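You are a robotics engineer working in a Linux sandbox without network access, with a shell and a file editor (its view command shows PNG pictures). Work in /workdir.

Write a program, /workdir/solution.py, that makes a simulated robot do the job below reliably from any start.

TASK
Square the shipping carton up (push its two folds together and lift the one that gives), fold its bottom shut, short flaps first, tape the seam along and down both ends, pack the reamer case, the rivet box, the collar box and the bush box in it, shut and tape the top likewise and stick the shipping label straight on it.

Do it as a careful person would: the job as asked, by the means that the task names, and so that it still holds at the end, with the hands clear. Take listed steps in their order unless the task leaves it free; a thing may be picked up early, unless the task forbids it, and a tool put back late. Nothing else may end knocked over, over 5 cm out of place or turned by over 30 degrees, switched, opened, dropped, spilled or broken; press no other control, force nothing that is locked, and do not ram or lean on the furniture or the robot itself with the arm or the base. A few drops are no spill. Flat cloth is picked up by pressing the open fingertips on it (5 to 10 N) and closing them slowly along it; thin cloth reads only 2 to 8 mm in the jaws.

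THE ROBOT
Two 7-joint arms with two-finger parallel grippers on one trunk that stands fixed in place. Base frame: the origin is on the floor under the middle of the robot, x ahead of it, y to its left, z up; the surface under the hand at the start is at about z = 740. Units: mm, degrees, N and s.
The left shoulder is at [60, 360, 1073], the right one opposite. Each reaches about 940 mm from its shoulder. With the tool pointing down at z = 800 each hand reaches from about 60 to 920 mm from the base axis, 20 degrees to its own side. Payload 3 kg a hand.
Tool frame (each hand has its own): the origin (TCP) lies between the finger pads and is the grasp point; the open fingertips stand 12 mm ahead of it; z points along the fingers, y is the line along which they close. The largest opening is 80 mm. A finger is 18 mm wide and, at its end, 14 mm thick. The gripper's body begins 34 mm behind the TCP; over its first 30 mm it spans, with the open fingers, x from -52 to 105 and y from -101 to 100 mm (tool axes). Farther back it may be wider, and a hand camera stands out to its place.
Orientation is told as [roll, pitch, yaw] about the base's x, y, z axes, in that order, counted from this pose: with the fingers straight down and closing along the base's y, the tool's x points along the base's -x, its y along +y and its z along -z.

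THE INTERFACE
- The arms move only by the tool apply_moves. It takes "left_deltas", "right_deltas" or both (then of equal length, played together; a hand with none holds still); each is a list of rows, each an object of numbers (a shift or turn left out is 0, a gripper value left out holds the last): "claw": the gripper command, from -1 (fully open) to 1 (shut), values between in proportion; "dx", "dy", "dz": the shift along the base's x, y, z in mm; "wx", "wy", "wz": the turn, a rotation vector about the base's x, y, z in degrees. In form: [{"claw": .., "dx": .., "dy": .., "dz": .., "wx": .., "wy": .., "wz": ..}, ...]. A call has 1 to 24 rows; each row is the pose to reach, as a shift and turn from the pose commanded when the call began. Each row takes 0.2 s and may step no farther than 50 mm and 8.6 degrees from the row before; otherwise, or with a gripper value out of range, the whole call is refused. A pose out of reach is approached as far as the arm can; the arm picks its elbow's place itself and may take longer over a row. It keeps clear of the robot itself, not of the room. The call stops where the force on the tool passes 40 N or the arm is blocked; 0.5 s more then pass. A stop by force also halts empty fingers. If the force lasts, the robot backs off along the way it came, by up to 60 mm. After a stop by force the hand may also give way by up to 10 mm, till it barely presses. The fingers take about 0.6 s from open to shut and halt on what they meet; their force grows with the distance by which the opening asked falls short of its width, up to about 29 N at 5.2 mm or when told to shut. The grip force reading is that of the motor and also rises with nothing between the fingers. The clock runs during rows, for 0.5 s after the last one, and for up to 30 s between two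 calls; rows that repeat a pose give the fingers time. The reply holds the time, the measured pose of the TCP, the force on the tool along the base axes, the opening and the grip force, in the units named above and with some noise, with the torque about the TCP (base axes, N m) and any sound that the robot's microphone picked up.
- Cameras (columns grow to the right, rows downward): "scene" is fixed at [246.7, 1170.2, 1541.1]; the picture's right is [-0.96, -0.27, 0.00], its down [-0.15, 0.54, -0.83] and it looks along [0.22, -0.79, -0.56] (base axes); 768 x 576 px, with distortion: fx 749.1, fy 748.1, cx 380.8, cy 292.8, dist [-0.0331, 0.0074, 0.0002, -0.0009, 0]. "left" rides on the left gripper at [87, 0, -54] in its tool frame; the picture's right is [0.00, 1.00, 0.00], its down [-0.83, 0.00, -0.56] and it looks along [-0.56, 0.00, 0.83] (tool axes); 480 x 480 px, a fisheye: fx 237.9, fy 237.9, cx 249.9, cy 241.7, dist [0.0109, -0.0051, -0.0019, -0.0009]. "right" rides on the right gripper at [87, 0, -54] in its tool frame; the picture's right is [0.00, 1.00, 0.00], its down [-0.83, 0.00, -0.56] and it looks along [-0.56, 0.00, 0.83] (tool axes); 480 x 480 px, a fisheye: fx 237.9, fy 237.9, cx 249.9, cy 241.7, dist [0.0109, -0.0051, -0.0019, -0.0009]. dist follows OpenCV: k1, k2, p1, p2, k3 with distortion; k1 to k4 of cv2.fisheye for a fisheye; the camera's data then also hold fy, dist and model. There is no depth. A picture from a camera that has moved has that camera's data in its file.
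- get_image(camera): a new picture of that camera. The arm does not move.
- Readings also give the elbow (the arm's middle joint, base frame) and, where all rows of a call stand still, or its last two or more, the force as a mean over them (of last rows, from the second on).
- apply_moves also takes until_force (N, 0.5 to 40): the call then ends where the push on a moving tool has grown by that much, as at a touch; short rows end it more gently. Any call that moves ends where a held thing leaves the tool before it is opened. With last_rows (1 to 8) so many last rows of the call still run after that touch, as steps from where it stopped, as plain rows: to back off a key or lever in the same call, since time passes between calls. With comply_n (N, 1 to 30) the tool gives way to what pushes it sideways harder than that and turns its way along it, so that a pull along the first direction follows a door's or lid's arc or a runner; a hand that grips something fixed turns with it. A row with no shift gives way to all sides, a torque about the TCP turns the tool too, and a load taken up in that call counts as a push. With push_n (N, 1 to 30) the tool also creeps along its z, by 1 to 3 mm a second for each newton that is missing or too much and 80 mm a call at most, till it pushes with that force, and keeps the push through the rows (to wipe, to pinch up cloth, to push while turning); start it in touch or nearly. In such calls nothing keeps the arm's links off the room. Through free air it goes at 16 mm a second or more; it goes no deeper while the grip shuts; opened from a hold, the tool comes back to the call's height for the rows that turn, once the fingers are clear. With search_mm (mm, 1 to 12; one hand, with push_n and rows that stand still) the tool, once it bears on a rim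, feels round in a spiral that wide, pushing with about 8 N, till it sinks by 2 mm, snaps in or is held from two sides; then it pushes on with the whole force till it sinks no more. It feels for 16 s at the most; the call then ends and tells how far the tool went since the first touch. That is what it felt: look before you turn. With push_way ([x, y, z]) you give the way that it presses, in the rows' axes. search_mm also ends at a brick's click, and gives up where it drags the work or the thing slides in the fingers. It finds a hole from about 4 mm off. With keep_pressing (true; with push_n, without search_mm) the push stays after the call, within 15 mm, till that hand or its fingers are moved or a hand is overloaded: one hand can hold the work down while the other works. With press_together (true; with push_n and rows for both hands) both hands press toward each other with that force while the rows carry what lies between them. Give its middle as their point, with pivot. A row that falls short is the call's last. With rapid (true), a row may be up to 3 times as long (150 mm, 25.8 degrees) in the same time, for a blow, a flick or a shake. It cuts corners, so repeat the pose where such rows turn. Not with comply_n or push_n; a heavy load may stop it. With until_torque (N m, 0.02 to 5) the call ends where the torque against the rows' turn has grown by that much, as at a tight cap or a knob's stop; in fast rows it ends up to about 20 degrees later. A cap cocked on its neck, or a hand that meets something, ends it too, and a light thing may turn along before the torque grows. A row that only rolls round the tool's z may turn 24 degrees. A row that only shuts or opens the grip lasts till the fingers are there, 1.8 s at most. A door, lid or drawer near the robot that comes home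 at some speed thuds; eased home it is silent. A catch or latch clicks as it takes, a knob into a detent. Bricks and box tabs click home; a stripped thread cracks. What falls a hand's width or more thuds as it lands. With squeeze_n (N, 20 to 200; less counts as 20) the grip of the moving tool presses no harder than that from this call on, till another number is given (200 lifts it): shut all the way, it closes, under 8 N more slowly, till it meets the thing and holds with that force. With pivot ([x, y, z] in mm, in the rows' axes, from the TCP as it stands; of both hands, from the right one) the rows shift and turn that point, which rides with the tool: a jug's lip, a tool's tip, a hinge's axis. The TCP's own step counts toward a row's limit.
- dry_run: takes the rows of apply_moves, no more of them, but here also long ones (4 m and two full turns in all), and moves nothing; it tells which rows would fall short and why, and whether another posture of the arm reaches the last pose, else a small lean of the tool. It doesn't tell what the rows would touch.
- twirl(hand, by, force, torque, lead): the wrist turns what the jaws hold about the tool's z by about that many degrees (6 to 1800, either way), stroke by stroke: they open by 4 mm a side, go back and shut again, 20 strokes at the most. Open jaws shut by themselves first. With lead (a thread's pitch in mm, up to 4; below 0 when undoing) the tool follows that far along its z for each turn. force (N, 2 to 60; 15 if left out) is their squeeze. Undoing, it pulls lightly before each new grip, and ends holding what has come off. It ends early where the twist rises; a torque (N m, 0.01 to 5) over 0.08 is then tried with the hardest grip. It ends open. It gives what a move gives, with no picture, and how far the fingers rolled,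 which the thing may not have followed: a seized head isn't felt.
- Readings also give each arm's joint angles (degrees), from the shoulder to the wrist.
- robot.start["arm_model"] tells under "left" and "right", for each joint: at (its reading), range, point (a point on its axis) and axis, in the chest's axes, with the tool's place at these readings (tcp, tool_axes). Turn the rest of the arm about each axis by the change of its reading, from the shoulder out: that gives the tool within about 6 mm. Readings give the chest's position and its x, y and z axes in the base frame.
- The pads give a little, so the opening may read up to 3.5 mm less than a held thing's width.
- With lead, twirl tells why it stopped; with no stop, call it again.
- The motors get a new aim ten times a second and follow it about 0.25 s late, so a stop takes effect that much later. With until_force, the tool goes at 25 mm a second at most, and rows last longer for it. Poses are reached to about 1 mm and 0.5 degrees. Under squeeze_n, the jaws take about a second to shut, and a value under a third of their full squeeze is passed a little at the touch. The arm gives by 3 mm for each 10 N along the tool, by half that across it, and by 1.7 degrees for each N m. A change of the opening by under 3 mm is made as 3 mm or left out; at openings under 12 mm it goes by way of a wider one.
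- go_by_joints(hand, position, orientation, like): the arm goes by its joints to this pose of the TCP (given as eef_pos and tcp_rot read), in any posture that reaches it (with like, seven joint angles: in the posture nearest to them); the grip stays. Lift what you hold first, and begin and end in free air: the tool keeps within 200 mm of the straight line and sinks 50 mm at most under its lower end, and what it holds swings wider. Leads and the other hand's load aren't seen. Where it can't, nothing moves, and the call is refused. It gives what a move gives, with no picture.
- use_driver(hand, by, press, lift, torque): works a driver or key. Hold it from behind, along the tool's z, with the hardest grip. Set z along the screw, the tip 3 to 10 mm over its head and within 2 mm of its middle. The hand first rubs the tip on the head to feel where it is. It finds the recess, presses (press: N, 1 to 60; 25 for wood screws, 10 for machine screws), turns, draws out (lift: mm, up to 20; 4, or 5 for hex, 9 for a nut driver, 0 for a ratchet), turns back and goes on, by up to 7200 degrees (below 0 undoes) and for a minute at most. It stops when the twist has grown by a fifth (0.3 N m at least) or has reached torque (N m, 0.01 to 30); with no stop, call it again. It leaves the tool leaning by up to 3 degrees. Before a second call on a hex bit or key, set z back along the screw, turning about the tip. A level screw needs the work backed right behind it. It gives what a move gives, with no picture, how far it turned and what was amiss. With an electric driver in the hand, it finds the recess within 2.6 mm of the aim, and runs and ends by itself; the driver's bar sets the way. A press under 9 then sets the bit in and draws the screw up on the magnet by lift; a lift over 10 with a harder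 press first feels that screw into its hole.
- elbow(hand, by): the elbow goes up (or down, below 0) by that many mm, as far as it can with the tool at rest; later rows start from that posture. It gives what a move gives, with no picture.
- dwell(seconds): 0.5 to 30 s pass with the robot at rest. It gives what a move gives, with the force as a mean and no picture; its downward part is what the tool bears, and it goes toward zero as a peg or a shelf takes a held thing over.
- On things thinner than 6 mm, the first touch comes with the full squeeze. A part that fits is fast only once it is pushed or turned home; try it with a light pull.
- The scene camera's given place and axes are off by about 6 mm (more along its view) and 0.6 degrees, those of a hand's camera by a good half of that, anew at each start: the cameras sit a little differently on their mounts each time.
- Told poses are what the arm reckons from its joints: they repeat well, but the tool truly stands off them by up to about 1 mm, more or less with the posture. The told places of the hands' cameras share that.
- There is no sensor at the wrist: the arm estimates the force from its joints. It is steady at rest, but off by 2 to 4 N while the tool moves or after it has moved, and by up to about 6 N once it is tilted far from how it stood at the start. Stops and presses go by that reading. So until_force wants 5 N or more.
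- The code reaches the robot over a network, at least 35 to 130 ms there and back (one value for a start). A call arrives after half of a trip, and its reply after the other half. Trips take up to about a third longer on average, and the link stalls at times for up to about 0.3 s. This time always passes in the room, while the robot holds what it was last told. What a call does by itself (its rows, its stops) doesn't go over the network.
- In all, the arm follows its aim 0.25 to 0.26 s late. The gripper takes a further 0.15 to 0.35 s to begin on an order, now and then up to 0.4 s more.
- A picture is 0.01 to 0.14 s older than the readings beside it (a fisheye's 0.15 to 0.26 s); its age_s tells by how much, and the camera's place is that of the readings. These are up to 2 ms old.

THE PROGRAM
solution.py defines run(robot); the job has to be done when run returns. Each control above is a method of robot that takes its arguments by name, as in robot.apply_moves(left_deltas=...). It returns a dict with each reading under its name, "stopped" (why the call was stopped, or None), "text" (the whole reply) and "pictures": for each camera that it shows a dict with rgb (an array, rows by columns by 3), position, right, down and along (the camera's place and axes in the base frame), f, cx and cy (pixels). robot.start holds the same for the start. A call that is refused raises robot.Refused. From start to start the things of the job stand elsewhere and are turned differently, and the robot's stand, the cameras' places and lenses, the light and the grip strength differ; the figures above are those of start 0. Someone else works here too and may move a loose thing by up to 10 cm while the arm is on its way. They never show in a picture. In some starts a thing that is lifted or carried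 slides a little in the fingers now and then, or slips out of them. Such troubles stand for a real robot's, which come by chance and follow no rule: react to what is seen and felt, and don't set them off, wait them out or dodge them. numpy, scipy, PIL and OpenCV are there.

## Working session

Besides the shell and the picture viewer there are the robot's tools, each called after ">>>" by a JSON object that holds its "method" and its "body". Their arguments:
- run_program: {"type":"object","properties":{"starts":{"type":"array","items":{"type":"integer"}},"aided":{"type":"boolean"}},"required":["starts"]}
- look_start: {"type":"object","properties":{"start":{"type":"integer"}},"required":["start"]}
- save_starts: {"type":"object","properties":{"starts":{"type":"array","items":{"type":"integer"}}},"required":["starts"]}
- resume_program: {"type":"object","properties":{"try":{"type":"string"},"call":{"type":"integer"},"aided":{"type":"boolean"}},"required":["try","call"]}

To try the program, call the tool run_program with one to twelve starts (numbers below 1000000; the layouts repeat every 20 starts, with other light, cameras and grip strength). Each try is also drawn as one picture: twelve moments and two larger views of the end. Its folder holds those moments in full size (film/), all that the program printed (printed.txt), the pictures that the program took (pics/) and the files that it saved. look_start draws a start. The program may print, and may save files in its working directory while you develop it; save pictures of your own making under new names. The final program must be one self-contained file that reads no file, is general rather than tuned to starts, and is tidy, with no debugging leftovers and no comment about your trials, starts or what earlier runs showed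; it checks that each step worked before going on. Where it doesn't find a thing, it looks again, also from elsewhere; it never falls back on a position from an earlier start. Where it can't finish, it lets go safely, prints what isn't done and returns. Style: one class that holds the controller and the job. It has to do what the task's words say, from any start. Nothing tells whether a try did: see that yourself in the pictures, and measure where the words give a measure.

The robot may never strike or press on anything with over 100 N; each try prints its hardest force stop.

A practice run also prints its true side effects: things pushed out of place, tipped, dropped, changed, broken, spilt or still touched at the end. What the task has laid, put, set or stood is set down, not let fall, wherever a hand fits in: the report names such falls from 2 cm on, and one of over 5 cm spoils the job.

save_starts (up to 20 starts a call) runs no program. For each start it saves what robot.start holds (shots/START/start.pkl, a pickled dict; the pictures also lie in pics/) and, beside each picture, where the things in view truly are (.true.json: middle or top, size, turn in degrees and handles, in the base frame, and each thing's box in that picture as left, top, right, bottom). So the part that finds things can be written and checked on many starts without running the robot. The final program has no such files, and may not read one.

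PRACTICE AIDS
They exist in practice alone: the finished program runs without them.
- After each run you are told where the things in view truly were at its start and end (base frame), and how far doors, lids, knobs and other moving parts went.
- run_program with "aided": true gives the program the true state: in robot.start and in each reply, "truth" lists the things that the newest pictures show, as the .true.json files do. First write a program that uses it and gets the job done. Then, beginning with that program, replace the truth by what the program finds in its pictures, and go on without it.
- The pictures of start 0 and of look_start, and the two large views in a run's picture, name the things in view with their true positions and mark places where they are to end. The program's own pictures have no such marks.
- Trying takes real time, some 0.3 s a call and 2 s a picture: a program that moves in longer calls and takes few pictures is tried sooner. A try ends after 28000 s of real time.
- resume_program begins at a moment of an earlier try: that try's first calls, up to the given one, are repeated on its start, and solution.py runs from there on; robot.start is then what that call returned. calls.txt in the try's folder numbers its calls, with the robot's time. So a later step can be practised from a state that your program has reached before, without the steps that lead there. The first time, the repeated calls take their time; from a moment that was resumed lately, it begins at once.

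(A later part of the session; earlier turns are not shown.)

>>> {"method": "run_program", "body": {"starts": [41,23,48,40], "aided": true}}

```text
start 41: the program ran to its end; ended at 800 s after 390 calls; force stops 0; side effects: none; picture: runs/058_start41/film.png
truly, at the start (base frame, mm): shipping carton middle [405.0, 57.0, 742.0], turned -107.0 degrees; reamer case middle [430.0, 303.0, 752.0], turned 146.0 degrees; shipping carton inside top [362.0, 70.0, 818.0], turned -107.0 degrees; rivet box middle [280.0, 281.0, 758.0], turned -52.0 degrees; collar box middle [592.0, 346.0, 758.0], turned 5.0 degrees; bush box middle [379.0, 450.0, 757.0], turned -23.0 degrees; shipping label middle [756.0, -206.0, 815.0], turned -83.0 degrees; shipping carton back wall middle [361.0, -87.0, 751.0], turned to 178.0 degrees (shut 90.0, open 0.0); shipping carton back top flap middle [446.0, -113.0, 751.0], turned to 0.0 degrees (shut 90.0, open 0.0); shipping carton back bottom flap middle [276.0, -61.0, 751.0], turned to 0.0 degrees (shut 90.0, open 0.0); shipping carton front top flap middle [490.0, 31.0, 742.0], turned to 0.0 degrees (shut 90.0, open 0.0); shipping carton left wall middle [413.0, 85.0, 748.0], turned to 2.0 degrees (shut 90.0, open 0.0); shipping carton left top flap middle [495.0, 61.0, 748.0], turned to 0.0 degrees (shut 90.0, open 0.0); shipping carton right bottom flap middle [271.0, -91.0, 744.0], turned to -0.0 degrees (shut 90.0, open 0.0); shipping carton front bottom flap middle [320.0, 82.0, 742.0], turned to 0.0 degrees (shut 90.0, open 0.0); shipping carton left bottom flap middle [332.0, 110.0, 748.0], turned to 0.0 degrees (shut 90.0, open 0.0)
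truly, at the end (base frame, mm): shipping carton middle [479.0, 241.0, 792.0], turned 7.0 degrees; shipping label middle [488.0, 186.0, 845.0], turned -85.0 degrees; red tape gun middle [516.0, -230.0, 769.0], turned 9.0 degrees; shipping carton front top flap middle [484.0, 203.0, 843.0], turned to 90.2 degrees (shut 90.0, open 0.0); shipping carton back top flap middle [500.0, 127.0, 843.0], turned to 90.1 degrees (shut 90.0, open 0.0); shipping carton back wall middle [505.0, 89.0, 792.0], turned to 92.4 degrees (shut 90.0, open 0.0); shipping carton right top flap middle [560.0, 173.0, 839.0], turned to 89.9 degrees (shut 90.0, open 0.0); red tray middle [547.0, 750.0, 757.0], turned -90.0 degrees; shipping carton left top flap middle [423.0, 158.0, 839.0], turned to 89.9 degrees (shut 90.0, open 0.0); label feeder middle [781.0, -202.0, 777.0], turned -83.0 degrees; shipping carton right wall middle [598.0, 179.0, 792.0], turned to 87.6 degrees (shut 90.0, open 0.0); shipping carton left wall middle [386.0, 151.0, 792.0], turned to 87.6 degrees (shut 90.0, open 0.0); shipping carton front bottom flap middle [484.0, 203.0, 742.0], turned to 90.0 degrees (shut 90.0, open 0.0)
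truly, parts that move: shipping carton back wall turns from 90 (shut) to 0 (open) degrees: 178 at the start, 45 to 178 on the way, 92.4 at the end; shipping carton back top flap turns from 90 (shut) to 0 (open) degrees: 0 at the start, -88.7 to 90.3 on the way, 90.1 at the end; shipping carton back bottom flap turns from 90 (shut) to 0 (open) degrees: 0 at the start, -90 to 90.3 on the way, 90 at the end; shipping carton front top flap turns from 90 (shut) to 0 (open) degrees: 0 at the start, -89.4 to 90.3 on the way, 90.2 at the end; shipping carton left wall turns from 90 (shut) to 0 (open) degrees: 2 at the start, 2 to 135 on the way, 87.6 at the end; shipping carton left top flap turns from 90 (shut) to 0 (open) degrees: 0 at the start, 0 to 100.9 on the way, 89.9 at the end; shipping carton right bottom flap turns from 90 (shut) to 0 (open) degrees: -0 at the start, -0 to 103.7 on the way, 89.8 at the end; shipping carton front bottom flap turns from 90 (shut) to 0 (open) degrees: 0 at the start, -90.8 to 90.3 on the way, 90 at the end
Trouble: the fingers missed the reamer case
The carton is packed, taped and labelled.

start 23: the program ran to its end; ended at 488 s after 268 calls; force stops 0; side effects: none; picture: runs/058_start23/film.png
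truly, at the start (base frame, mm): shipping carton middle [402.0, 20.0, 742.0], turned -90.0 degrees; reamer case middle [592.0, 120.0, 752.0], turned 67.0 degrees; shipping carton inside top [357.0, 20.0, 818.0], turned -90.0 degrees; rivet box middle [389.0, 286.0, 758.0], turned -100.0 degrees; collar box middle [243.0, 345.0, 758.0], turned -82.0 degrees; bush box middle [592.0, 274.0, 757.0], turned 96.0 degrees; shipping label middle [627.0, -335.0, 815.0], turned -90.0 degrees; shipping carton back top flap middle [491.0, -130.0, 751.0], turned to 0.0 degrees (shut 90.0, open 0.0); shipping carton back wall middle [402.0, -130.0, 751.0], turned to 178.0 degrees (shut 90.0, open 0.0); shipping carton front top flap middle [491.0, 20.0, 742.0], turned to 0.0 degrees (shut 90.0, open 0.0); shipping carton left top flap middle [487.0, 50.0, 748.0], turned to 0.0 degrees (shut 90.0, open 0.0); shipping carton back bottom flap middle [313.0, -130.0, 751.0], turned to 0.0 degrees (shut 90.0, open 0.0); shipping carton left wall middle [402.0, 50.0, 748.0], turned to 2.0 degrees (shut 90.0, open 0.0); label feeder middle [653.0, -335.0, 777.0], turned -90.0 degrees; leaflet middle [781.0, 15.0, 873.0], turned -90.0 degrees; shipping carton front bottom flap middle [313.0, 20.0, 742.0], turned to 0.0 degrees (shut 90.0, open 0.0)
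truly, at the end (base frame, mm): shipping carton middle [520.0, 136.0, 866.0], turned -180.0 degrees; reamer case middle [444.0, 461.0, 752.0], turned -180.0 degrees; shipping carton inside top [520.0, 60.0, 911.0], turned -180.0 degrees; rivet box middle [389.0, 286.0, 758.0], turned -100.0 degrees; collar box middle [697.0, 465.0, 758.0], turned 180.0 degrees; bush box middle [578.0, 461.0, 757.0], turned 180.0 degrees; shipping label middle [627.0, -335.0, 815.0], turned -90.0 degrees; red tape gun middle [514.0, -205.0, 767.0], turned -162.0 degrees; shipping carton front bottom flap middle [520.0, 106.0, 941.0], turned to 51.8 degrees (shut 90.0, open 0.0); shipping carton back bottom flap middle [515.0, 12.0, 942.0], turned to 50.3 degrees (shut 90.0, open 0.0); label feeder middle [653.0, -335.0, 777.0], turned -90.0 degrees; shipping carton back wall middle [515.0, -17.0, 866.0], turned to 92.2 degrees (shut 90.0, open 0.0); shipping carton right bottom flap middle [449.0, 58.0, 914.0], turned to 88.6 degrees (shut 90.0, open 0.0); shipping carton left bottom flap middle [586.0, 61.0, 914.0], turned to 88.6 degrees (shut 90.0, open 0.0); shipping carton front top flap middle [520.0, 135.0, 778.0], turned to 1.9 degrees (shut 90.0, open 0.0); shipping carton right wall middle [410.0, 59.0, 866.0], turned to 87.8 degrees (shut 90.0, open 0.0)
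truly, parts that move: shipping carton back top flap turns from 90 (shut) to 0 (open) degrees: 0 at the start, -0.1 to 1.1 on the way, 0 at the end; shipping carton back wall turns from 90 (shut) to 0 (open) degrees: 178 at the start, 45.2 to 178 on the way, 92.2 at the end; shipping carton front top flap turns from 90 (shut) to 0 (open) degrees: 0 at the start, 0 to 3.9 on the way, 1.9 at the end; shipping carton left top flap turns from 90 (shut) to 0 (open) degrees: 0 at the start, 0 to 0 on the way, 0 at the end; shipping carton back bottom flap turns from 90 (shut) to 0 (open) degrees: 0 at the start, -89.9 to 90 on the way, 50.3 at the end; shipping carton left wall turns from 90 (shut) to 0 (open) degrees: 2 at the start, 2 to 134.8 on the way, 87.8 at the end; shipping carton front bottom flap turns from 90 (shut) to 0 (open) degrees: 0 at the start, -90 to 90 on the way, 51.8 at the end; shipping carton left bottom flap turns from 90 (shut) to 0 (open) degrees: 0 at the start, 0 to 102.5 on the way, 88.6 at the end
Trouble: stopped in row 21 (right hand): the held thing left the tool
Trouble: there is no room to grasp the tape gun
Trouble: there is no room to grasp the tape gun
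Trouble: there is no room to grasp the tape gun
Trouble: there is no room to grasp the tape gun
Trouble: there is no room to grasp the tape gun
Not done: tape the bottom; turn the carton over; pack the bush box; pack the collar box; pack the reamer case; pack the rivet box; shut the top; tape the top; stick the label on

start 48: the program ran to its end; ended at 266 s after 148 calls; force stops 0; side effects: none; picture: runs/058_start48/film.png
truly, at the start (base frame, mm): shipping carton middle [409.0, -21.0, 742.0], turned -1.0 degrees; reamer case middle [549.0, 213.0, 752.0], turned 46.0 degrees; shipping carton inside top [408.0, -66.0, 818.0], turned -1.0 degrees; rivet box middle [367.0, 171.0, 758.0], turned 75.0 degrees; collar box middle [485.0, 438.0, 758.0], turned -164.0 degrees; bush box middle [439.0, 277.0, 757.0], turned -52.0 degrees; shipping label middle [677.0, -275.0, 815.0], turned -101.0 degrees; label feeder middle [702.0, -280.0, 777.0], turned -101.0 degrees; shipping carton back bottom flap middle [556.0, -113.0, 751.0], turned to 0.0 degrees (shut 90.0, open 0.0); leaflet middle [780.0, 52.0, 873.0], turned -88.0 degrees; shipping carton back wall middle [558.0, -25.0, 751.0], turned to 178.0 degrees (shut 90.0, open 0.0); shipping carton back top flap middle [561.0, 64.0, 751.0], turned to 0.0 degrees (shut 90.0, open 0.0); shipping carton right top flap middle [591.0, 60.0, 744.0], turned to -0.0 degrees (shut 90.0, open 0.0); red tape gun middle [439.0, -386.0, 769.0], turned 12.0 degrees; shipping carton front bottom flap middle [407.0, -110.0, 742.0], turned to 0.0 degrees (shut 90.0, open 0.0); shipping carton left bottom flap middle [377.0, -105.0, 748.0], turned to 0.0 degrees (shut 90.0, open 0.0)
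truly, at the end (base frame, mm): shipping carton middle [409.0, -21.0, 742.0], turned -1.0 degrees; reamer case middle [711.0, 505.0, 752.0], turned 0.0 degrees; shipping carton inside top [408.0, -66.0, 818.0], turned -1.0 degrees; rivet box middle [362.0, 505.0, 758.0], turned -180.0 degrees; collar box middle [485.0, 438.0, 758.0], turned -164.0 degrees; bush box middle [574.0, 506.0, 757.0], turned -90.0 degrees; shipping label middle [677.0, -275.0, 815.0], turned -101.0 degrees; red tape gun middle [439.0, -386.0, 769.0], turned 12.0 degrees; shipping carton back bottom flap middle [556.0, -113.0, 751.0], turned to 0.0 degrees (shut 90.0, open 0.0); shipping carton front bottom flap middle [407.0, -110.0, 742.0], turned to 0.0 degrees (shut 90.0, open 0.0); shipping carton left bottom flap middle [377.0, -105.0, 748.0], turned to 0.0 degrees (shut 90.0, open 0.0); label feeder middle [702.0, -280.0, 777.0], turned -101.0 degrees; shipping carton back wall middle [558.0, -25.0, 751.0], turned to 178.0 degrees (shut 90.0, open 0.0); shipping carton left wall middle [379.0, -20.0, 748.0], turned to 2.0 degrees (shut 90.0, open 0.0); red tray middle [547.0, 700.0, 757.0], turned -90.0 degrees; green tray middle [342.0, 703.0, 757.0], turned -90.0 degrees
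truly, parts that move: shipping carton back bottom flap turns from 90 (shut) to 0 (open) degrees: 0 at the start, 0 to 0 on the way, 0 at the end; shipping carton back wall turns from 90 (shut) to 0 (open) degrees: 178 at the start, 178 to 178 on the way, 178 at the end; shipping carton back top flap turns from 90 (shut) to 0 (open) degrees: 0 at the start, 0 to 0 on the way, 0 at the end; shipping carton right top flap turns from 90 (shut) to 0 (open) degrees: -0 at the start, -0 to -0 on the way, -0 at the end; shipping carton front bottom flap turns from 90 (shut) to 0 (open) degrees: 0 at the start, 0 to 0 on the way, 0 at the end; shipping carton left bottom flap turns from 90 (shut) to 0 (open) degrees: 0 at the start, 0 to 0 on the way, 0 at the end; shipping carton front top flap turns from 90 (shut) to 0 (open) degrees: 0 at the start, 0 to 0 on the way, 0 at the end; shipping carton left top flap turns from 90 (shut) to 0 (open) degrees: 0 at the start, 0 to 0 on the way, 0 at the end
Trouble: the fingers did not close on the bush box
Trouble: a pose is out of reach
Trouble: a pose is out of reach
Trouble: a pose is out of reach
Trouble: a pose is out of reach
Trouble: a pose is out of reach
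Not done: square the carton up; fold the bottom shut; tape the bottom; turn the carton over; pack the bush box; pack the collar box; pack the reamer case; pack the rivet box; shut the top; tape the top; stick the label on

start 40: the program ran to its end; ended at 735 s after 355 calls; force stops 0; side effects: none; picture: runs/058_start40/film.png
truly, at the start (base frame, mm): shipping carton middle [502.0, 198.0, 742.0], turned -80.0 degrees; reamer case middle [762.0, 32.0, 752.0], turned -178.0 degrees; shipping carton inside top [459.0, 190.0, 818.0], turned -80.0 degrees; rivet box middle [483.0, 490.0, 758.0], turned 35.0 degrees; collar box middle [728.0, 250.0, 758.0], turned 88.0 degrees; bush box middle [656.0, 422.0, 757.0], turned 131.0 degrees; shipping label middle [786.0, -208.0, 815.0], turned -75.0 degrees; shipping carton right wall middle [535.0, 20.0, 744.0], turned to 2.0 degrees (shut 90.0, open 0.0); shipping carton back wall middle [529.0, 50.0, 751.0], turned to 178.0 degrees (shut 90.0, open 0.0); shipping carton right top flap middle [618.0, 36.0, 744.0], turned to -0.0 degrees (shut 90.0, open 0.0); shipping carton back top flap middle [617.0, 66.0, 751.0], turned to 0.0 degrees (shut 90.0, open 0.0); shipping carton right bottom flap middle [451.0, 5.0, 744.0], turned to -0.0 degrees (shut 90.0, open 0.0); shipping carton back bottom flap middle [442.0, 34.0, 751.0], turned to 0.0 degrees (shut 90.0, open 0.0); red tape gun middle [553.0, -261.0, 769.0], turned 18.0 degrees; shipping carton front top flap middle [590.0, 214.0, 742.0], turned to 0.0 degrees (shut 90.0, open 0.0); shipping carton left wall middle [497.0, 227.0, 748.0], turned to 2.0 degrees (shut 90.0, open 0.0)
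truly, at the end (base frame, mm): shipping carton middle [556.0, 224.0, 792.0], turned -1.0 degrees; shipping label middle [559.0, 183.0, 845.0], turned -91.0 degrees; red tape gun middle [555.0, -258.0, 769.0], turned 19.0 degrees; shipping carton front top flap middle [556.0, 186.0, 843.0], turned to 90.2 degrees (shut 90.0, open 0.0); shipping carton back top flap middle [560.0, 109.0, 843.0], turned to 90.1 degrees (shut 90.0, open 0.0); shipping carton back wall middle [560.0, 71.0, 792.0], turned to 92.3 degrees (shut 90.0, open 0.0); shipping carton left top flap middle [489.0, 150.0, 839.0], turned to 89.9 degrees (shut 90.0, open 0.0); green tray middle [492.0, 753.0, 757.0], turned -90.0 degrees; shipping carton left wall middle [451.0, 149.0, 792.0], turned to 87.7 degrees (shut 90.0, open 0.0); shipping carton right top flap middle [627.0, 145.0, 839.0], turned to 89.9 degrees (shut 90.0, open 0.0); label feeder middle [811.0, -201.0, 777.0], turned -75.0 degrees
truly, parts that move: shipping carton right wall turns from 90 (shut) to 0 (open) degrees: 2 at the start, 2 to 134.9 on the way, 87.7 at the end; shipping carton back wall turns from 90 (shut) to 0 (open) degrees: 178 at the start, 45.1 to 178 on the way, 92.3 at the end; shipping carton right top flap turns from 90 (shut) to 0 (open) degrees: -0 at the start, -0 to 94.8 on the way, 89.9 at the end; shipping carton back top flap turns from 90 (shut) to 0 (open) degrees: 0 at the start, -87.6 to 90.3 on the way, 90.1 at the end; shipping carton right bottom flap turns from 90 (shut) to 0 (open) degrees: -0 at the start, -0 to 103.7 on the way, 89.7 at the end; shipping carton back bottom flap turns from 90 (shut) to 0 (open) degrees: 0 at the start, -88.8 to 90.3 on the way, 90 at the end; shipping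 carton front top flap turns from 90 (shut) to 0 (open) degrees: 0 at the start, -89.6 to 90.3 on the way, 90.2 at the end; shipping carton left wall turns from 90 (shut) to 0 (open) degrees: 2 at the start, 2 to 134.9 on the way, 87.7 at the end
The carton is packed, taped and labelled.
```

```bash
cd /workdir; ls; ls src; wc -l src/*.py; ./ctx 058_start48 12 6 220 | head -120
```

```text
__pycache__
ctx
dev
lg
pics
runs
shots
sm
solution.py
src
src_047
src_051
src_053
start0
tp
aid.py
final.py
lay.py
mk
p1_head.py
p1_see.py
p2_motion.py
p3_vision.py
p4_job.py
r.py
t.py
   105 src/aid.py
     4 src/final.py
     1 src/lay.py
   148 src/p1_head.py
   413 src/p1_see.py
   149 src/p2_motion.py
    98 src/p3_vision.py
   813 src/p4_job.py
     5 src/r.py
     3 src/t.py
  1739 total
 SEEN rivet box [365.6 169.5 776. ] 74.6 fit [0.79] err [-1.4 -1.5] -0.4 tilt 0
 SEEN collar box [483.8 435.9 776. ] 16.6 fit [0.94] err [-1.2 -2.1] 0.6 tilt 0
 SEEN bush box [437.4 273.8 774. ] -52.4 fit [0.74] err [-1.6 -3.2] -0.4 tilt 0
 SEEN reamer case [546.8 212. 764. ] 46.6 fit [0.66] err [-2.2 -1. ] 0.6 tilt 0
#13 t=27.7 hover R [420 -540 1099] [0 0 0] F[0 0 0] o80 
#14 t=31.0 hover L [437 274 858] [0 0 -52] F[0 0 2] o61 
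 SEEN bush box [438.5 275. 774. ] -52.4 fit [0.78] err [-0.5 -2. ] -0.4 tilt 0
 SEEN rivet box [366.4 169.2 776. ] 75.4 fit nb moved 1 err [-0.6 -1.8] 0.4 tilt 0
 SEEN collar box [484.1 437.4 776. ] 17.0 fit nb moved 2 err [-0.9 -0.6] 1.0 tilt 0
#16 t=34.0 pick L [438 275 796] [0 0 -52] F[-1 -2 2] o61 
#17 t=36.0 pick L [439 275 768] [0 0 -52] F[-1 -1 3] o61 
#18 t=38.0 pick L [439 275 768] [0 0 -52] F[-1 -1 3] o0g19 
MISHAP the fingers did not close on the bush box
#28 t=48.1 go_by_joints L [480 445 1060] [0 0 -50] F[-1 0 0] o20 
#30 t=51.8 go_by_joints R [480 -235 1060] [0 0 50] F[0 1 0] o80 
#31 t=54.0 stand_by L [480 445 1060] [0 0 0] F[-1 1 1] o20 R [480 -235 1060] [0 0 0] F[-1 1 1] o80 
 SEEN rivet box [365.2 169.5 776. ] 75.0 fit [0.79] err [-1.8 -1.5] -0.0 tilt 0
 SEEN collar box [483. 436.2 776. ] 16.0 fit [0.93] err [-2. -1.8] 0.0 tilt 0
 SEEN bush box [505.5 304.5 774. ] -57.0 fit [0.78] err [-0.5 -2.5] 0.0 tilt 0
--
 SEEN rivet box [366.3 169.5 776. ] 75.0 fit [0.93] err [-0.7 -1.5] 0.0 tilt 0
#61 t=108.7 pick L [366 170 796] [0 0 -105] F[0 -1 1] o71 
#62 t=110.7 pick L [366 170 770] [0 0 -105] F[0 0 3] o71 
#63 t=112.5 pick L [366 170 770] [0 0 -105] F[0 -1 3] o55g27 
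#64 t=113.7 pick L [366 170 815] [0 0 -105] F[-1 -1 -1] o55g27 
#65 t=117.7 set_down L [363 505 786] [0 0 0] F[-2 1 -1] o55g27 
#66 t=119.5 set_down L [363 504 770] [0 0 0] F[-1 -1 4] o55g27 
#67 t=121.1 set_down L [363 505 769] [0 0 0] F[-1 0 4] o69 
#68 t=122.5 set_down L [363 505 860] [0 0 0] F[0 0 1] o69 
 SEEN rivet box [360.7 503.4 776. ] 0.0 fit [0.96] err [-1.3 -1.6] 0.0 tilt 0
#70 t=129.6 slide_flat L [387 -1 900] [0 0 36] F[-1 0 2] o60 R [547 -46 936] [0 0 -176] F[1 1 0] o60 
#71 t=130.4 slide_flat L [388 -8 900] [0 0 36] F[-1 0 1] o60 R [551 -34 932] [0 0 -172] F[1 1 1] o60 left hand out of reach, approached as far as the arm can: row 1 (row 1: the arm would meet the other arm; short by 14.0
MISHAP a pose is out of reach
#81 t=143.3 go_by_joints L [480 444 1060] [0 0 -50] F[-1 -2 1] o80 
#83 t=151.1 go_by_joints R [480 -235 1060] [0 0 50] F[0 2 1] o80 
#84 t=153.3 stand_by L [480 445 1060] [0 0 0] F[-1 -1 1] o80 R [480 -236 1060] [0 0 0] F[1 0 2] o80 
 SEEN rivet box [360.7 503.4 776. ] 0.0 fit [0.76] err [-1.3 -1.6] 0.0 tilt 0
 SEEN collar box [483.3 436.2 776. ] 16.0 fit [0.94] err [-1.7 -1.8] 0.0 tilt 0
 SEEN bush box [573.8 505.3 774. ] -89.4 fit [0.76] err [-0.2 -0.7] 0.6 tilt 0
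 SEEN reamer case [708.5 503.3 764. ] 0.0 fit [0.59] err [-2.5 -1.7] 0.0 tilt 0
#87 t=161.4 slide_flat L [421 71 952] [0 0 29] F[1 0 3] o60 R [544 -34 951] [0 0 152] F[0 2 0] o60 left hand out of reach, approached as far as the arm can: row 20 (row 20: the arm would meet the other arm; short by 4.0 
MISHAP a pose is out of reach
#97 t=172.8 go_by_joints L [480 445 1060] [0 0 -50] F[-1 -1 1] o80 
#99 t=179.8 go_by_joints R [480 -235 1060] [0 0 50] F[0 0 0] o80 
#100 t=182.1 stand_by L [480 444 1060] [0 0 0] F[0 0 2] o80 R [480 -236 1060] [0 0 0] F[1 1 0] o80 
 SEEN rivet box [360.7 503.4 776. ] 0.0 fit [0.75] err [-1.3 -1.6] 0.0 tilt 0
 SEEN collar box [483.6 435.9 776. ] 16.6 fit [0.95] err [-1.4 -2.1] 0.6 tilt 0
 SEEN bush box [573.5 505. 774. ] 90.6 fit [0.76] err [-0.5 -1. ] 0.6 tilt 0
 SEEN reamer case [708.5 503.3 764. ] -0.6 fit [0.59] err [-2.5 -1.7] -0.6 tilt 0
#103 t=190.2 slide_flat L [421 72 953] [0 0 29] F[0 0 2] o60 R [544 -34 951] [0 0 152] F[0 0 2] o60 left hand out of reach, approached as far as the arm can: row 20 (row 20: the arm would meet the other arm; short by 4.0
MISHAP a pose is out of reach
#113 t=201.5 go_by_joints L [480 444 1060] [0 0 -50] F[0 0 1] o80 
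#115 t=208.6 go_by_joints R [481 -236 1059] [0 0 50] F[0 1 1] o80 
#116 t=210.8 stand_by L [480 444 1060] [0 0 0] F[-2 -1 1] o80 R [480 -235 1060] [0 0 0] F[1 0 2] o80 
 SEEN rivet box [360.7 503.4 776. ] 0.0 fit [0.76] err [-1.3 -1.6] 0.0 tilt 0
 SEEN collar box [483.6 436.7 776. ] 16.6 fit [0.94] err [-1.4 -1.3] 0.6 tilt 0
 SEEN bush box [574. 504.7 774. ] 90.0 fit [0.77] err [-0. -1.3] 0.0 tilt 0
 SEEN reamer case [708.8 503. 764. ] -0.6 fit [0.58] err [-2.2 -2. ] -0.6 tilt 0
#119 t=218.9 slide_flat L [421 72 952] [0 0 29] F[-2 0 3] o60 R [544 -34 951] [0 0 152] F[2 1 1] o60 left hand out of reach, approached as far as the arm can: row 20 (row 20: the arm would meet the other arm; short by 4.
MISHAP a pose is out of reach
#129 t=230.2 go_by_joints L [480 444 1060] [0 0 -50] F[-1 0 2] o80 
#131 t=237.3 go_by_joints R [480 -236 1060] [0 0 50] F[0 2 0] o80 
#132 t=239.5 stand_by L [480 444 1060] [0 0 0] F[-1 -1 2] o80 R [480 -236 1060] [0 0 0] F[1 2 1] o80 
 SEEN rivet box [360.7 503.4 776. ] 0.0 fit [0.76] err [-1.3 -1.6] 0.0 tilt 0
 SEEN collar box [483.3 436.4 776. ] 16.6 fit [0.95] err [-1.7 -1.6] 0.6 tilt 0
 SEEN bush box [573.5 505.5 774. ] -90.0 fit [0.76] err [-0.5 -0.5] 0.0 tilt 0
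 SEEN reamer case [708.3 503.5 764. ] 0.0 fit [0.56] err [-2.7 -1.5] 0.0 tilt 0
#135 t=247.7 slide_flat L [421 71 953] [0 0 29] F[0 0 1] o60 R [544 -34 952] [0 0 152] F[1 1 1] o60 left hand out of reach, approached as far as the arm can: row 20 (row 20: the arm would meet the other arm; short by 4.0
MISHAP a pose is out of reach
#145 t=259.0 go_by_joints L [480 445 1060] [0 0 -50] F[-2 -1 1] o80 
#147 t=266.1 go_by_joints R [479 -235 1059] [0 0 50] F[0 2 0] o80 
```

```bash
cd /workdir; cat src/p1_head.py src/p2_motion.py
```

```text
"""Make up a shipping carton, pack four boxes in it, tape it shut and label it.

Poses are 4 x 4 matrices in the base frame (mm, degrees). The frame of the standing carton
lies in the middle of its walls, with x along the seam, away from the robot, and z up.
"""
import contextlib
import functools
import itertools
import math
from types import SimpleNamespace

import cv2
import numpy as np
from scipy.optimize import least_squares
from scipy.spatial.transform import Rotation

X, Y, Z = np.eye(3)
TABLE = 740.0
DOWN = np.diag([-1.0, 1.0, -1.0])
HANDS = ("left", "right")
SIDE = {"left": 1, "right": -1}


def sin(degrees):
    return math.sin(math.radians(degrees))


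def cos(degrees):
    return math.cos(math.radians(degrees))


def wrap(angle, period=360.0, middle=0.0):
    return (angle - middle + period / 2) % period - period / 2 + middle


def rot(axis, degrees):
    return Rotation.from_rotvec(np.asarray(axis, float) * degrees, degrees=True).as_matrix()


def frame(origin=(0, 0, 0), axes=np.eye(3)):
    pose = np.eye(4)
    pose[:3, :3], pose[:3, 3] = axes, origin
    return pose


def level(x, y, z, yaw=0.0):
    return frame((x, y, z), rot(Z, yaw))


def shift(x, y, z):
    return frame((x, y, z))


def turn(axis, degrees):
    return frame(axes=rot(axis, degrees))


def place(pose, points):
    return np.asarray(points, float) @ pose[:3, :3].T + pose[:3, 3]


def yaw_of(pose):
    return math.degrees(math.atan2(pose[1, 0], pose[0, 0]))


def tool(point, along, x):
    """Tool pose with the TCP at point, the fingers along a direction and the camera toward x."""
    z, x = np.asarray(along, float), np.asarray(x, float)
    return frame(point, np.stack([x, np.cross(z, x), z], 1))


def leaning(outward, lean, tip):
    """Tool that leans outward, camera on that side, with its fingertips' inner edge at tip."""
    outward = np.asarray(outward, float)
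    x, z = outward * cos(lean) - Z * sin(lean), -outward * sin(lean) - Z * cos(lean)
    return tool(np.asarray(tip, float) - 12 * z - 9 * x, z, x)


def gap(start, end):
    """Shift and rotation vector from one pose to another."""
    turning = Rotation.from_matrix(end[:3, :3] @ start[:3, :3].T).as_rotvec(degrees=True)
    return end[:3, 3] - start[:3, 3], turning


def apart(start, end):
    return tuple(np.linalg.norm(part) for part in gap(start, end))


def blend(start, end, share):
    step, turning = gap(start, end)
    return frame(start[:3, 3] + share * step, rot(turning, share) @ start[:3, :3])


def raised(poses, height):
    return [shift(0, 0, height) @ pose for pose in poses]


def descent(pose):
    return [shift(0, 0, height) @ pose for height in range(0, 101, 20)]


def rim(outline, count=6):
    """Points spread along the edges of an outline."""
    edges = np.roll(outline, -1, 0) - outline
    return np.concatenate([outline + edges * k / count for k in range(count)])


def clearance(points, outlines):
    """Least distance of points from convex outlines, seen from above; below zero inside one."""
    least = np.inf
    for outline in outlines:
        corners = outline[:, :2]
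        edges = np.roll(corners, -1, 0) - corners
        offsets = points[:, None, :2] - corners
        along = np.clip((offsets * edges).sum(2) / (edges ** 2).sum(1), 0, 1)
        distance = np.linalg.norm(offsets - along[..., None] * edges, axis=2).min(1)
        inside = np.ptp(1 * (edges[:, 0] * offsets[..., 1] > edges[:, 1] * offsets[..., 0]), axis=1) == 0
        least = np.where(inside, -distance, distance).min(initial=least)
    return least


def rectangle(pose, x0, x1, y0, y1):
    return place(pose, [(x0, y0, 0), (x1, y0, 0), (x1, y1, 0), (x0, y1, 0)])


BOXES = {
    "rivet box": (85, 55, 36),
    "collar box": (70, 50, 36),
    "bush box": (60, 45, 34),
    "reamer case": (125, 40, 24),
}
COLOURS = {"rivet box": "blue", "collar box": "green", "bush box": "pale", "reamer case": "orange"}
PACKED = {  # grip on the box; place of the TCP, side of the camera and pitch in the carton's frame
    "bush box": ((0, 17), (0, 14, 1), -Y, 6),
    "collar box": ((0, 17), (0, -14, 1), Y, 6),
    "reamer case": ((1, 0), (8, -27, 31), -X, 0),
    "rivet box": ((1, -6), (8, 27, 36), -X, 0),
}
WALLS = ((Y, 78, 108, 52), (-Y, 78, 108, 52), (X, 108, 78, 47), (-X, 108, 78, 47))  # side, distance, half width, top
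OPEN, SPREAD, FOLDED, CLOSED = (0, 0, 0, 0), (-49, -49, 0, 0), (48, 48, 85, 85), (90, 90, 90, 90)  # flap angles
OUTLOOKS = ((560, 330, 1150, 25, -100), (470, 230, 1200, 15, 0), (400, 380, 1130, 15, -40), (620, 190, 1150, 20, 40))
HAND_BODY = [(105, 15, -48), (20, 101, -34), (-20, 101, -34), (-52, 15, -46),
             (-52, -15, -46), (-20, -101, -34), (20, -101, -34), (105, -15, -48)]
ELBOW_UP, ELBOW_OUT = [0, -20, 0, 140, 0, 60, -50], [-45, 40, 60, 125, -90, 35, -20]  # joint angles
GUN_GRIP = 53  # in the gun's frame, which lies mid-handle with x toward the roll
GUN_OUTLINE = ((-60, 0), (77, -30), (248, -46), (248, 30), (187, 80), (77, 80))
GUN_HOLD = tool((GUN_GRIP - 236, 34, 0), -Z, -X)  # the tool, seen from the roller
CAMERA = tool((87, 0, -54), (-sin(34), 0, cos(34)), Y)  # in the frame of its tool


class Trouble(Exception):
    """A step did not work."""


def require(condition, complaint):
    if not condition:
        raise Trouble(complaint)


class Packer:
    def __init__(self, robot):
        self.robot = robot
        self.now = robot.start
        self.aim = {hand: self.pose(hand) for hand in HANDS}
        self.sounds = ""
        self.mount = {hand: np.eye(4) for hand in HANDS}
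        self.wood, self.boxes, self.sizes = {}, {}, dict(BOXES)
        self.gun = self.gun_home = self.label = self.carton = self.flaps = self.spot = self.slant = None
        self.near_edge = self.left_edge = self.leaflet = None
        self.tumbled = set()
        self.foot = None  # how far the squared carton reaches below its middle
        self.load = {}  # what a hand holds, as the way to put it down

    # ---------------------------------------------------------------- moving

    def call(self, name, **arguments):
        reply = getattr(self.robot, name)(**arguments)
        if "left_eef_pos" in reply:
            self.now = reply
        self.sounds += f" {reply.get('heard') or ''}"
        return reply

    def pose(self, hand):
        turned = Rotation.from_euler("xyz", self.now[hand + "_tcp_rot"], degrees=True)
        return frame(self.now[hand + "_eef_pos"], turned.as_matrix() @ DOWN)

    def force(self, hand):
        return np.array(self.now[hand + "_ft_force"])

    def opening(self, hand):
        return self.now[hand + "_opening"]

    def move(self, left=None, right=None, opening=None, mm=40, deg=8, hold=0, **options):
        """Lead the hands through poses, in step. True if an until_force touch ended the move."""
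        paths = {hand: [path] if isinstance(path, np.ndarray) else list(path)
                 for hand, path in zip(HANDS, (left, right)) if path is not None}
        rows, last = [], {hand: self.aim[hand] for hand in paths}
        for index in range(max(map(len, paths.values()))):
            goal = {hand: path[min(index, len(path) - 1)] for hand, path in paths.items()}
            sizes = [apart(last[hand], goal[hand]) for hand in paths]
            count = max(1, math.ceil(max(max(far / mm, angle / deg) for far, angle in sizes) - 1e-6))
            rows += [{hand: blend(last[hand], goal[hand], (k + 1) / count) for hand in paths}
                     for k in range(count)]
            last = goal
        rows += [last] * hold
        for first in range(0, len(rows), 24):
            if self.play(rows[first:first + 24], opening, options):
                return True
        return False

    def play(self, rows, opening, options):
        deltas = {}
        for hand in rows[0]:
            claw = {} if opening is None else {"claw": 1 - opening / 40}
            steps = [np.concatenate(gap(self.aim[hand], row[hand])).tolist() for row in rows]
            deltas[hand + "_deltas"] = [dict(zip(("dx", "dy", "dz", "wx", "wy", "wz"), step), **claw)
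                                        for step in steps]
        reply = self.call("apply_moves", **deltas, **options)
        short = False
        for hand, goal in rows[-1].items():
            far, angle = apart(goal, self.pose(hand))
            give = 6 + 0.6 * np.linalg.norm(self.force(hand))
            short |= "out of reach" in reply["text"] and (far > give or angle > give)
        for hand, goal in rows[-1].items():
            self.aim[hand] = self.pose(hand) if short or reply["stopped"] else goal
        stop = (reply["stopped"] or "").split(";")[0]
        touched = "as much as was asked" in stop
        require(touched or not stop, stop)
        require(touched or not short, "a pose is out of reach")
        return touched

    def both(self, pairs, **options):
        left, right = zip(*pairs)
        return self.move(left, right, **options)

    def one(self, hand, path, **options):
        return self.move(**{hand: path}, **options)

    def grip(self, hand, opening, hold=2):
        self.one(hand, self.aim[hand], opening=opening, hold=hold)
        return self.opening(hand)

    @staticmethod
    def heading(hand, pose):
        """Yaw of a tool, counted within the travel of that hand's last joint."""
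        camera = pose[:2, 0] - pose[:2, 2] * pose[2, 0] / min(pose[2, 2], -0.3)
        return wrap(math.degrees(math.atan2(-camera[1], -camera[0])), 360, -55 * SIDE[hand])

    @staticmethod
    def stretch(hand, pose):
        """Distance from the shoulder to the wrist for a tool pose."""
        return np.linalg.norm(place(pose, (0, 0, -207)) - (60, 360 * SIDE[hand], 1073))

    def route(self, hand, goal, height):
        """Up to a height, across to above the goal, turning the way that the wrist can, and down."""
        start = self.aim[hand]
        above = [shift(0, 0, max(0, height - pose[2, 3])) @ pose for pose in (start, goal)]
        first, second = self.heading(hand, start), self.heading(hand, goal)
        middle = blend(*above, 0.5)
        if abs(first - second) > 140:
            middle[:3, :3] = rot(Z, (first + second) / 2) @ DOWN
        while self.stretch(hand, middle) < 300:
            middle[0, 3] += 10
        return [above[0], middle, above[1], goal]

    def travel(self, left=None, right=None, height=1010, **options):
        goals = {hand: goal for hand, goal in zip(HANDS, (left, right)) if goal is not None}
        self.move(**{hand: self.route(hand, goal, height) for hand, goal in goals.items()},
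                  **{"mm": 48, "deg": 8.4, **options})

    def aside(self, hand, yaw=0):
        """Waiting pose of a hand beside the working spot; yaw counts toward camera outward."""
        middle = 0 if self.spot is None else self.spot[1]
        return frame((480, middle + 340 * SIDE[hand], 1060), rot(Z, -yaw * SIDE[hand]) @ DOWN)

    def stand_by(self, hands=HANDS, yaw=0, **options):
        """Take hands to their waiting poses, with the elbows up."""
        self.travel(**{hand: self.aside(hand, yaw) for hand in hands}, **options)
        for hand in hands:
            joints = self.now[hand + "_joint angles"]
            if max(abs(joints[2]), abs(joints[4])) > 35:
                with contextlib.suppress(self.robot.Refused):
                    self.go_by_joints(hand, self.aside(hand, yaw), ELBOW_UP[:6] + [-yaw])

    def raise_elbow(self, hand):
        """Bring an elbow that has swung out and down back up, with the tool at rest."""
        with contextlib.suppress(self.robot.Refused):
            if self.now[hand + "_elbow"][2] < 1360:
                self.call("elbow", hand=hand, by=1400 - self.now[hand + "_elbow"][2])

    def go_by_joints(self, hand, goal, like):
        """Go to a pose through free air, into the posture nearest to the given joint angles."""
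        angles = Rotation.from_matrix(goal[:3, :3] @ DOWN).as_euler("xyz", degrees=True)
        reply = self.call("go_by_joints", hand=hand, position=goal[:3, 3].tolist(),
                          orientation=angles.tolist(), like=like)
        self.aim[hand] = self.pose(hand) if reply["stopped"] else goal
        require(not reply["stopped"], reply["stopped"])
```

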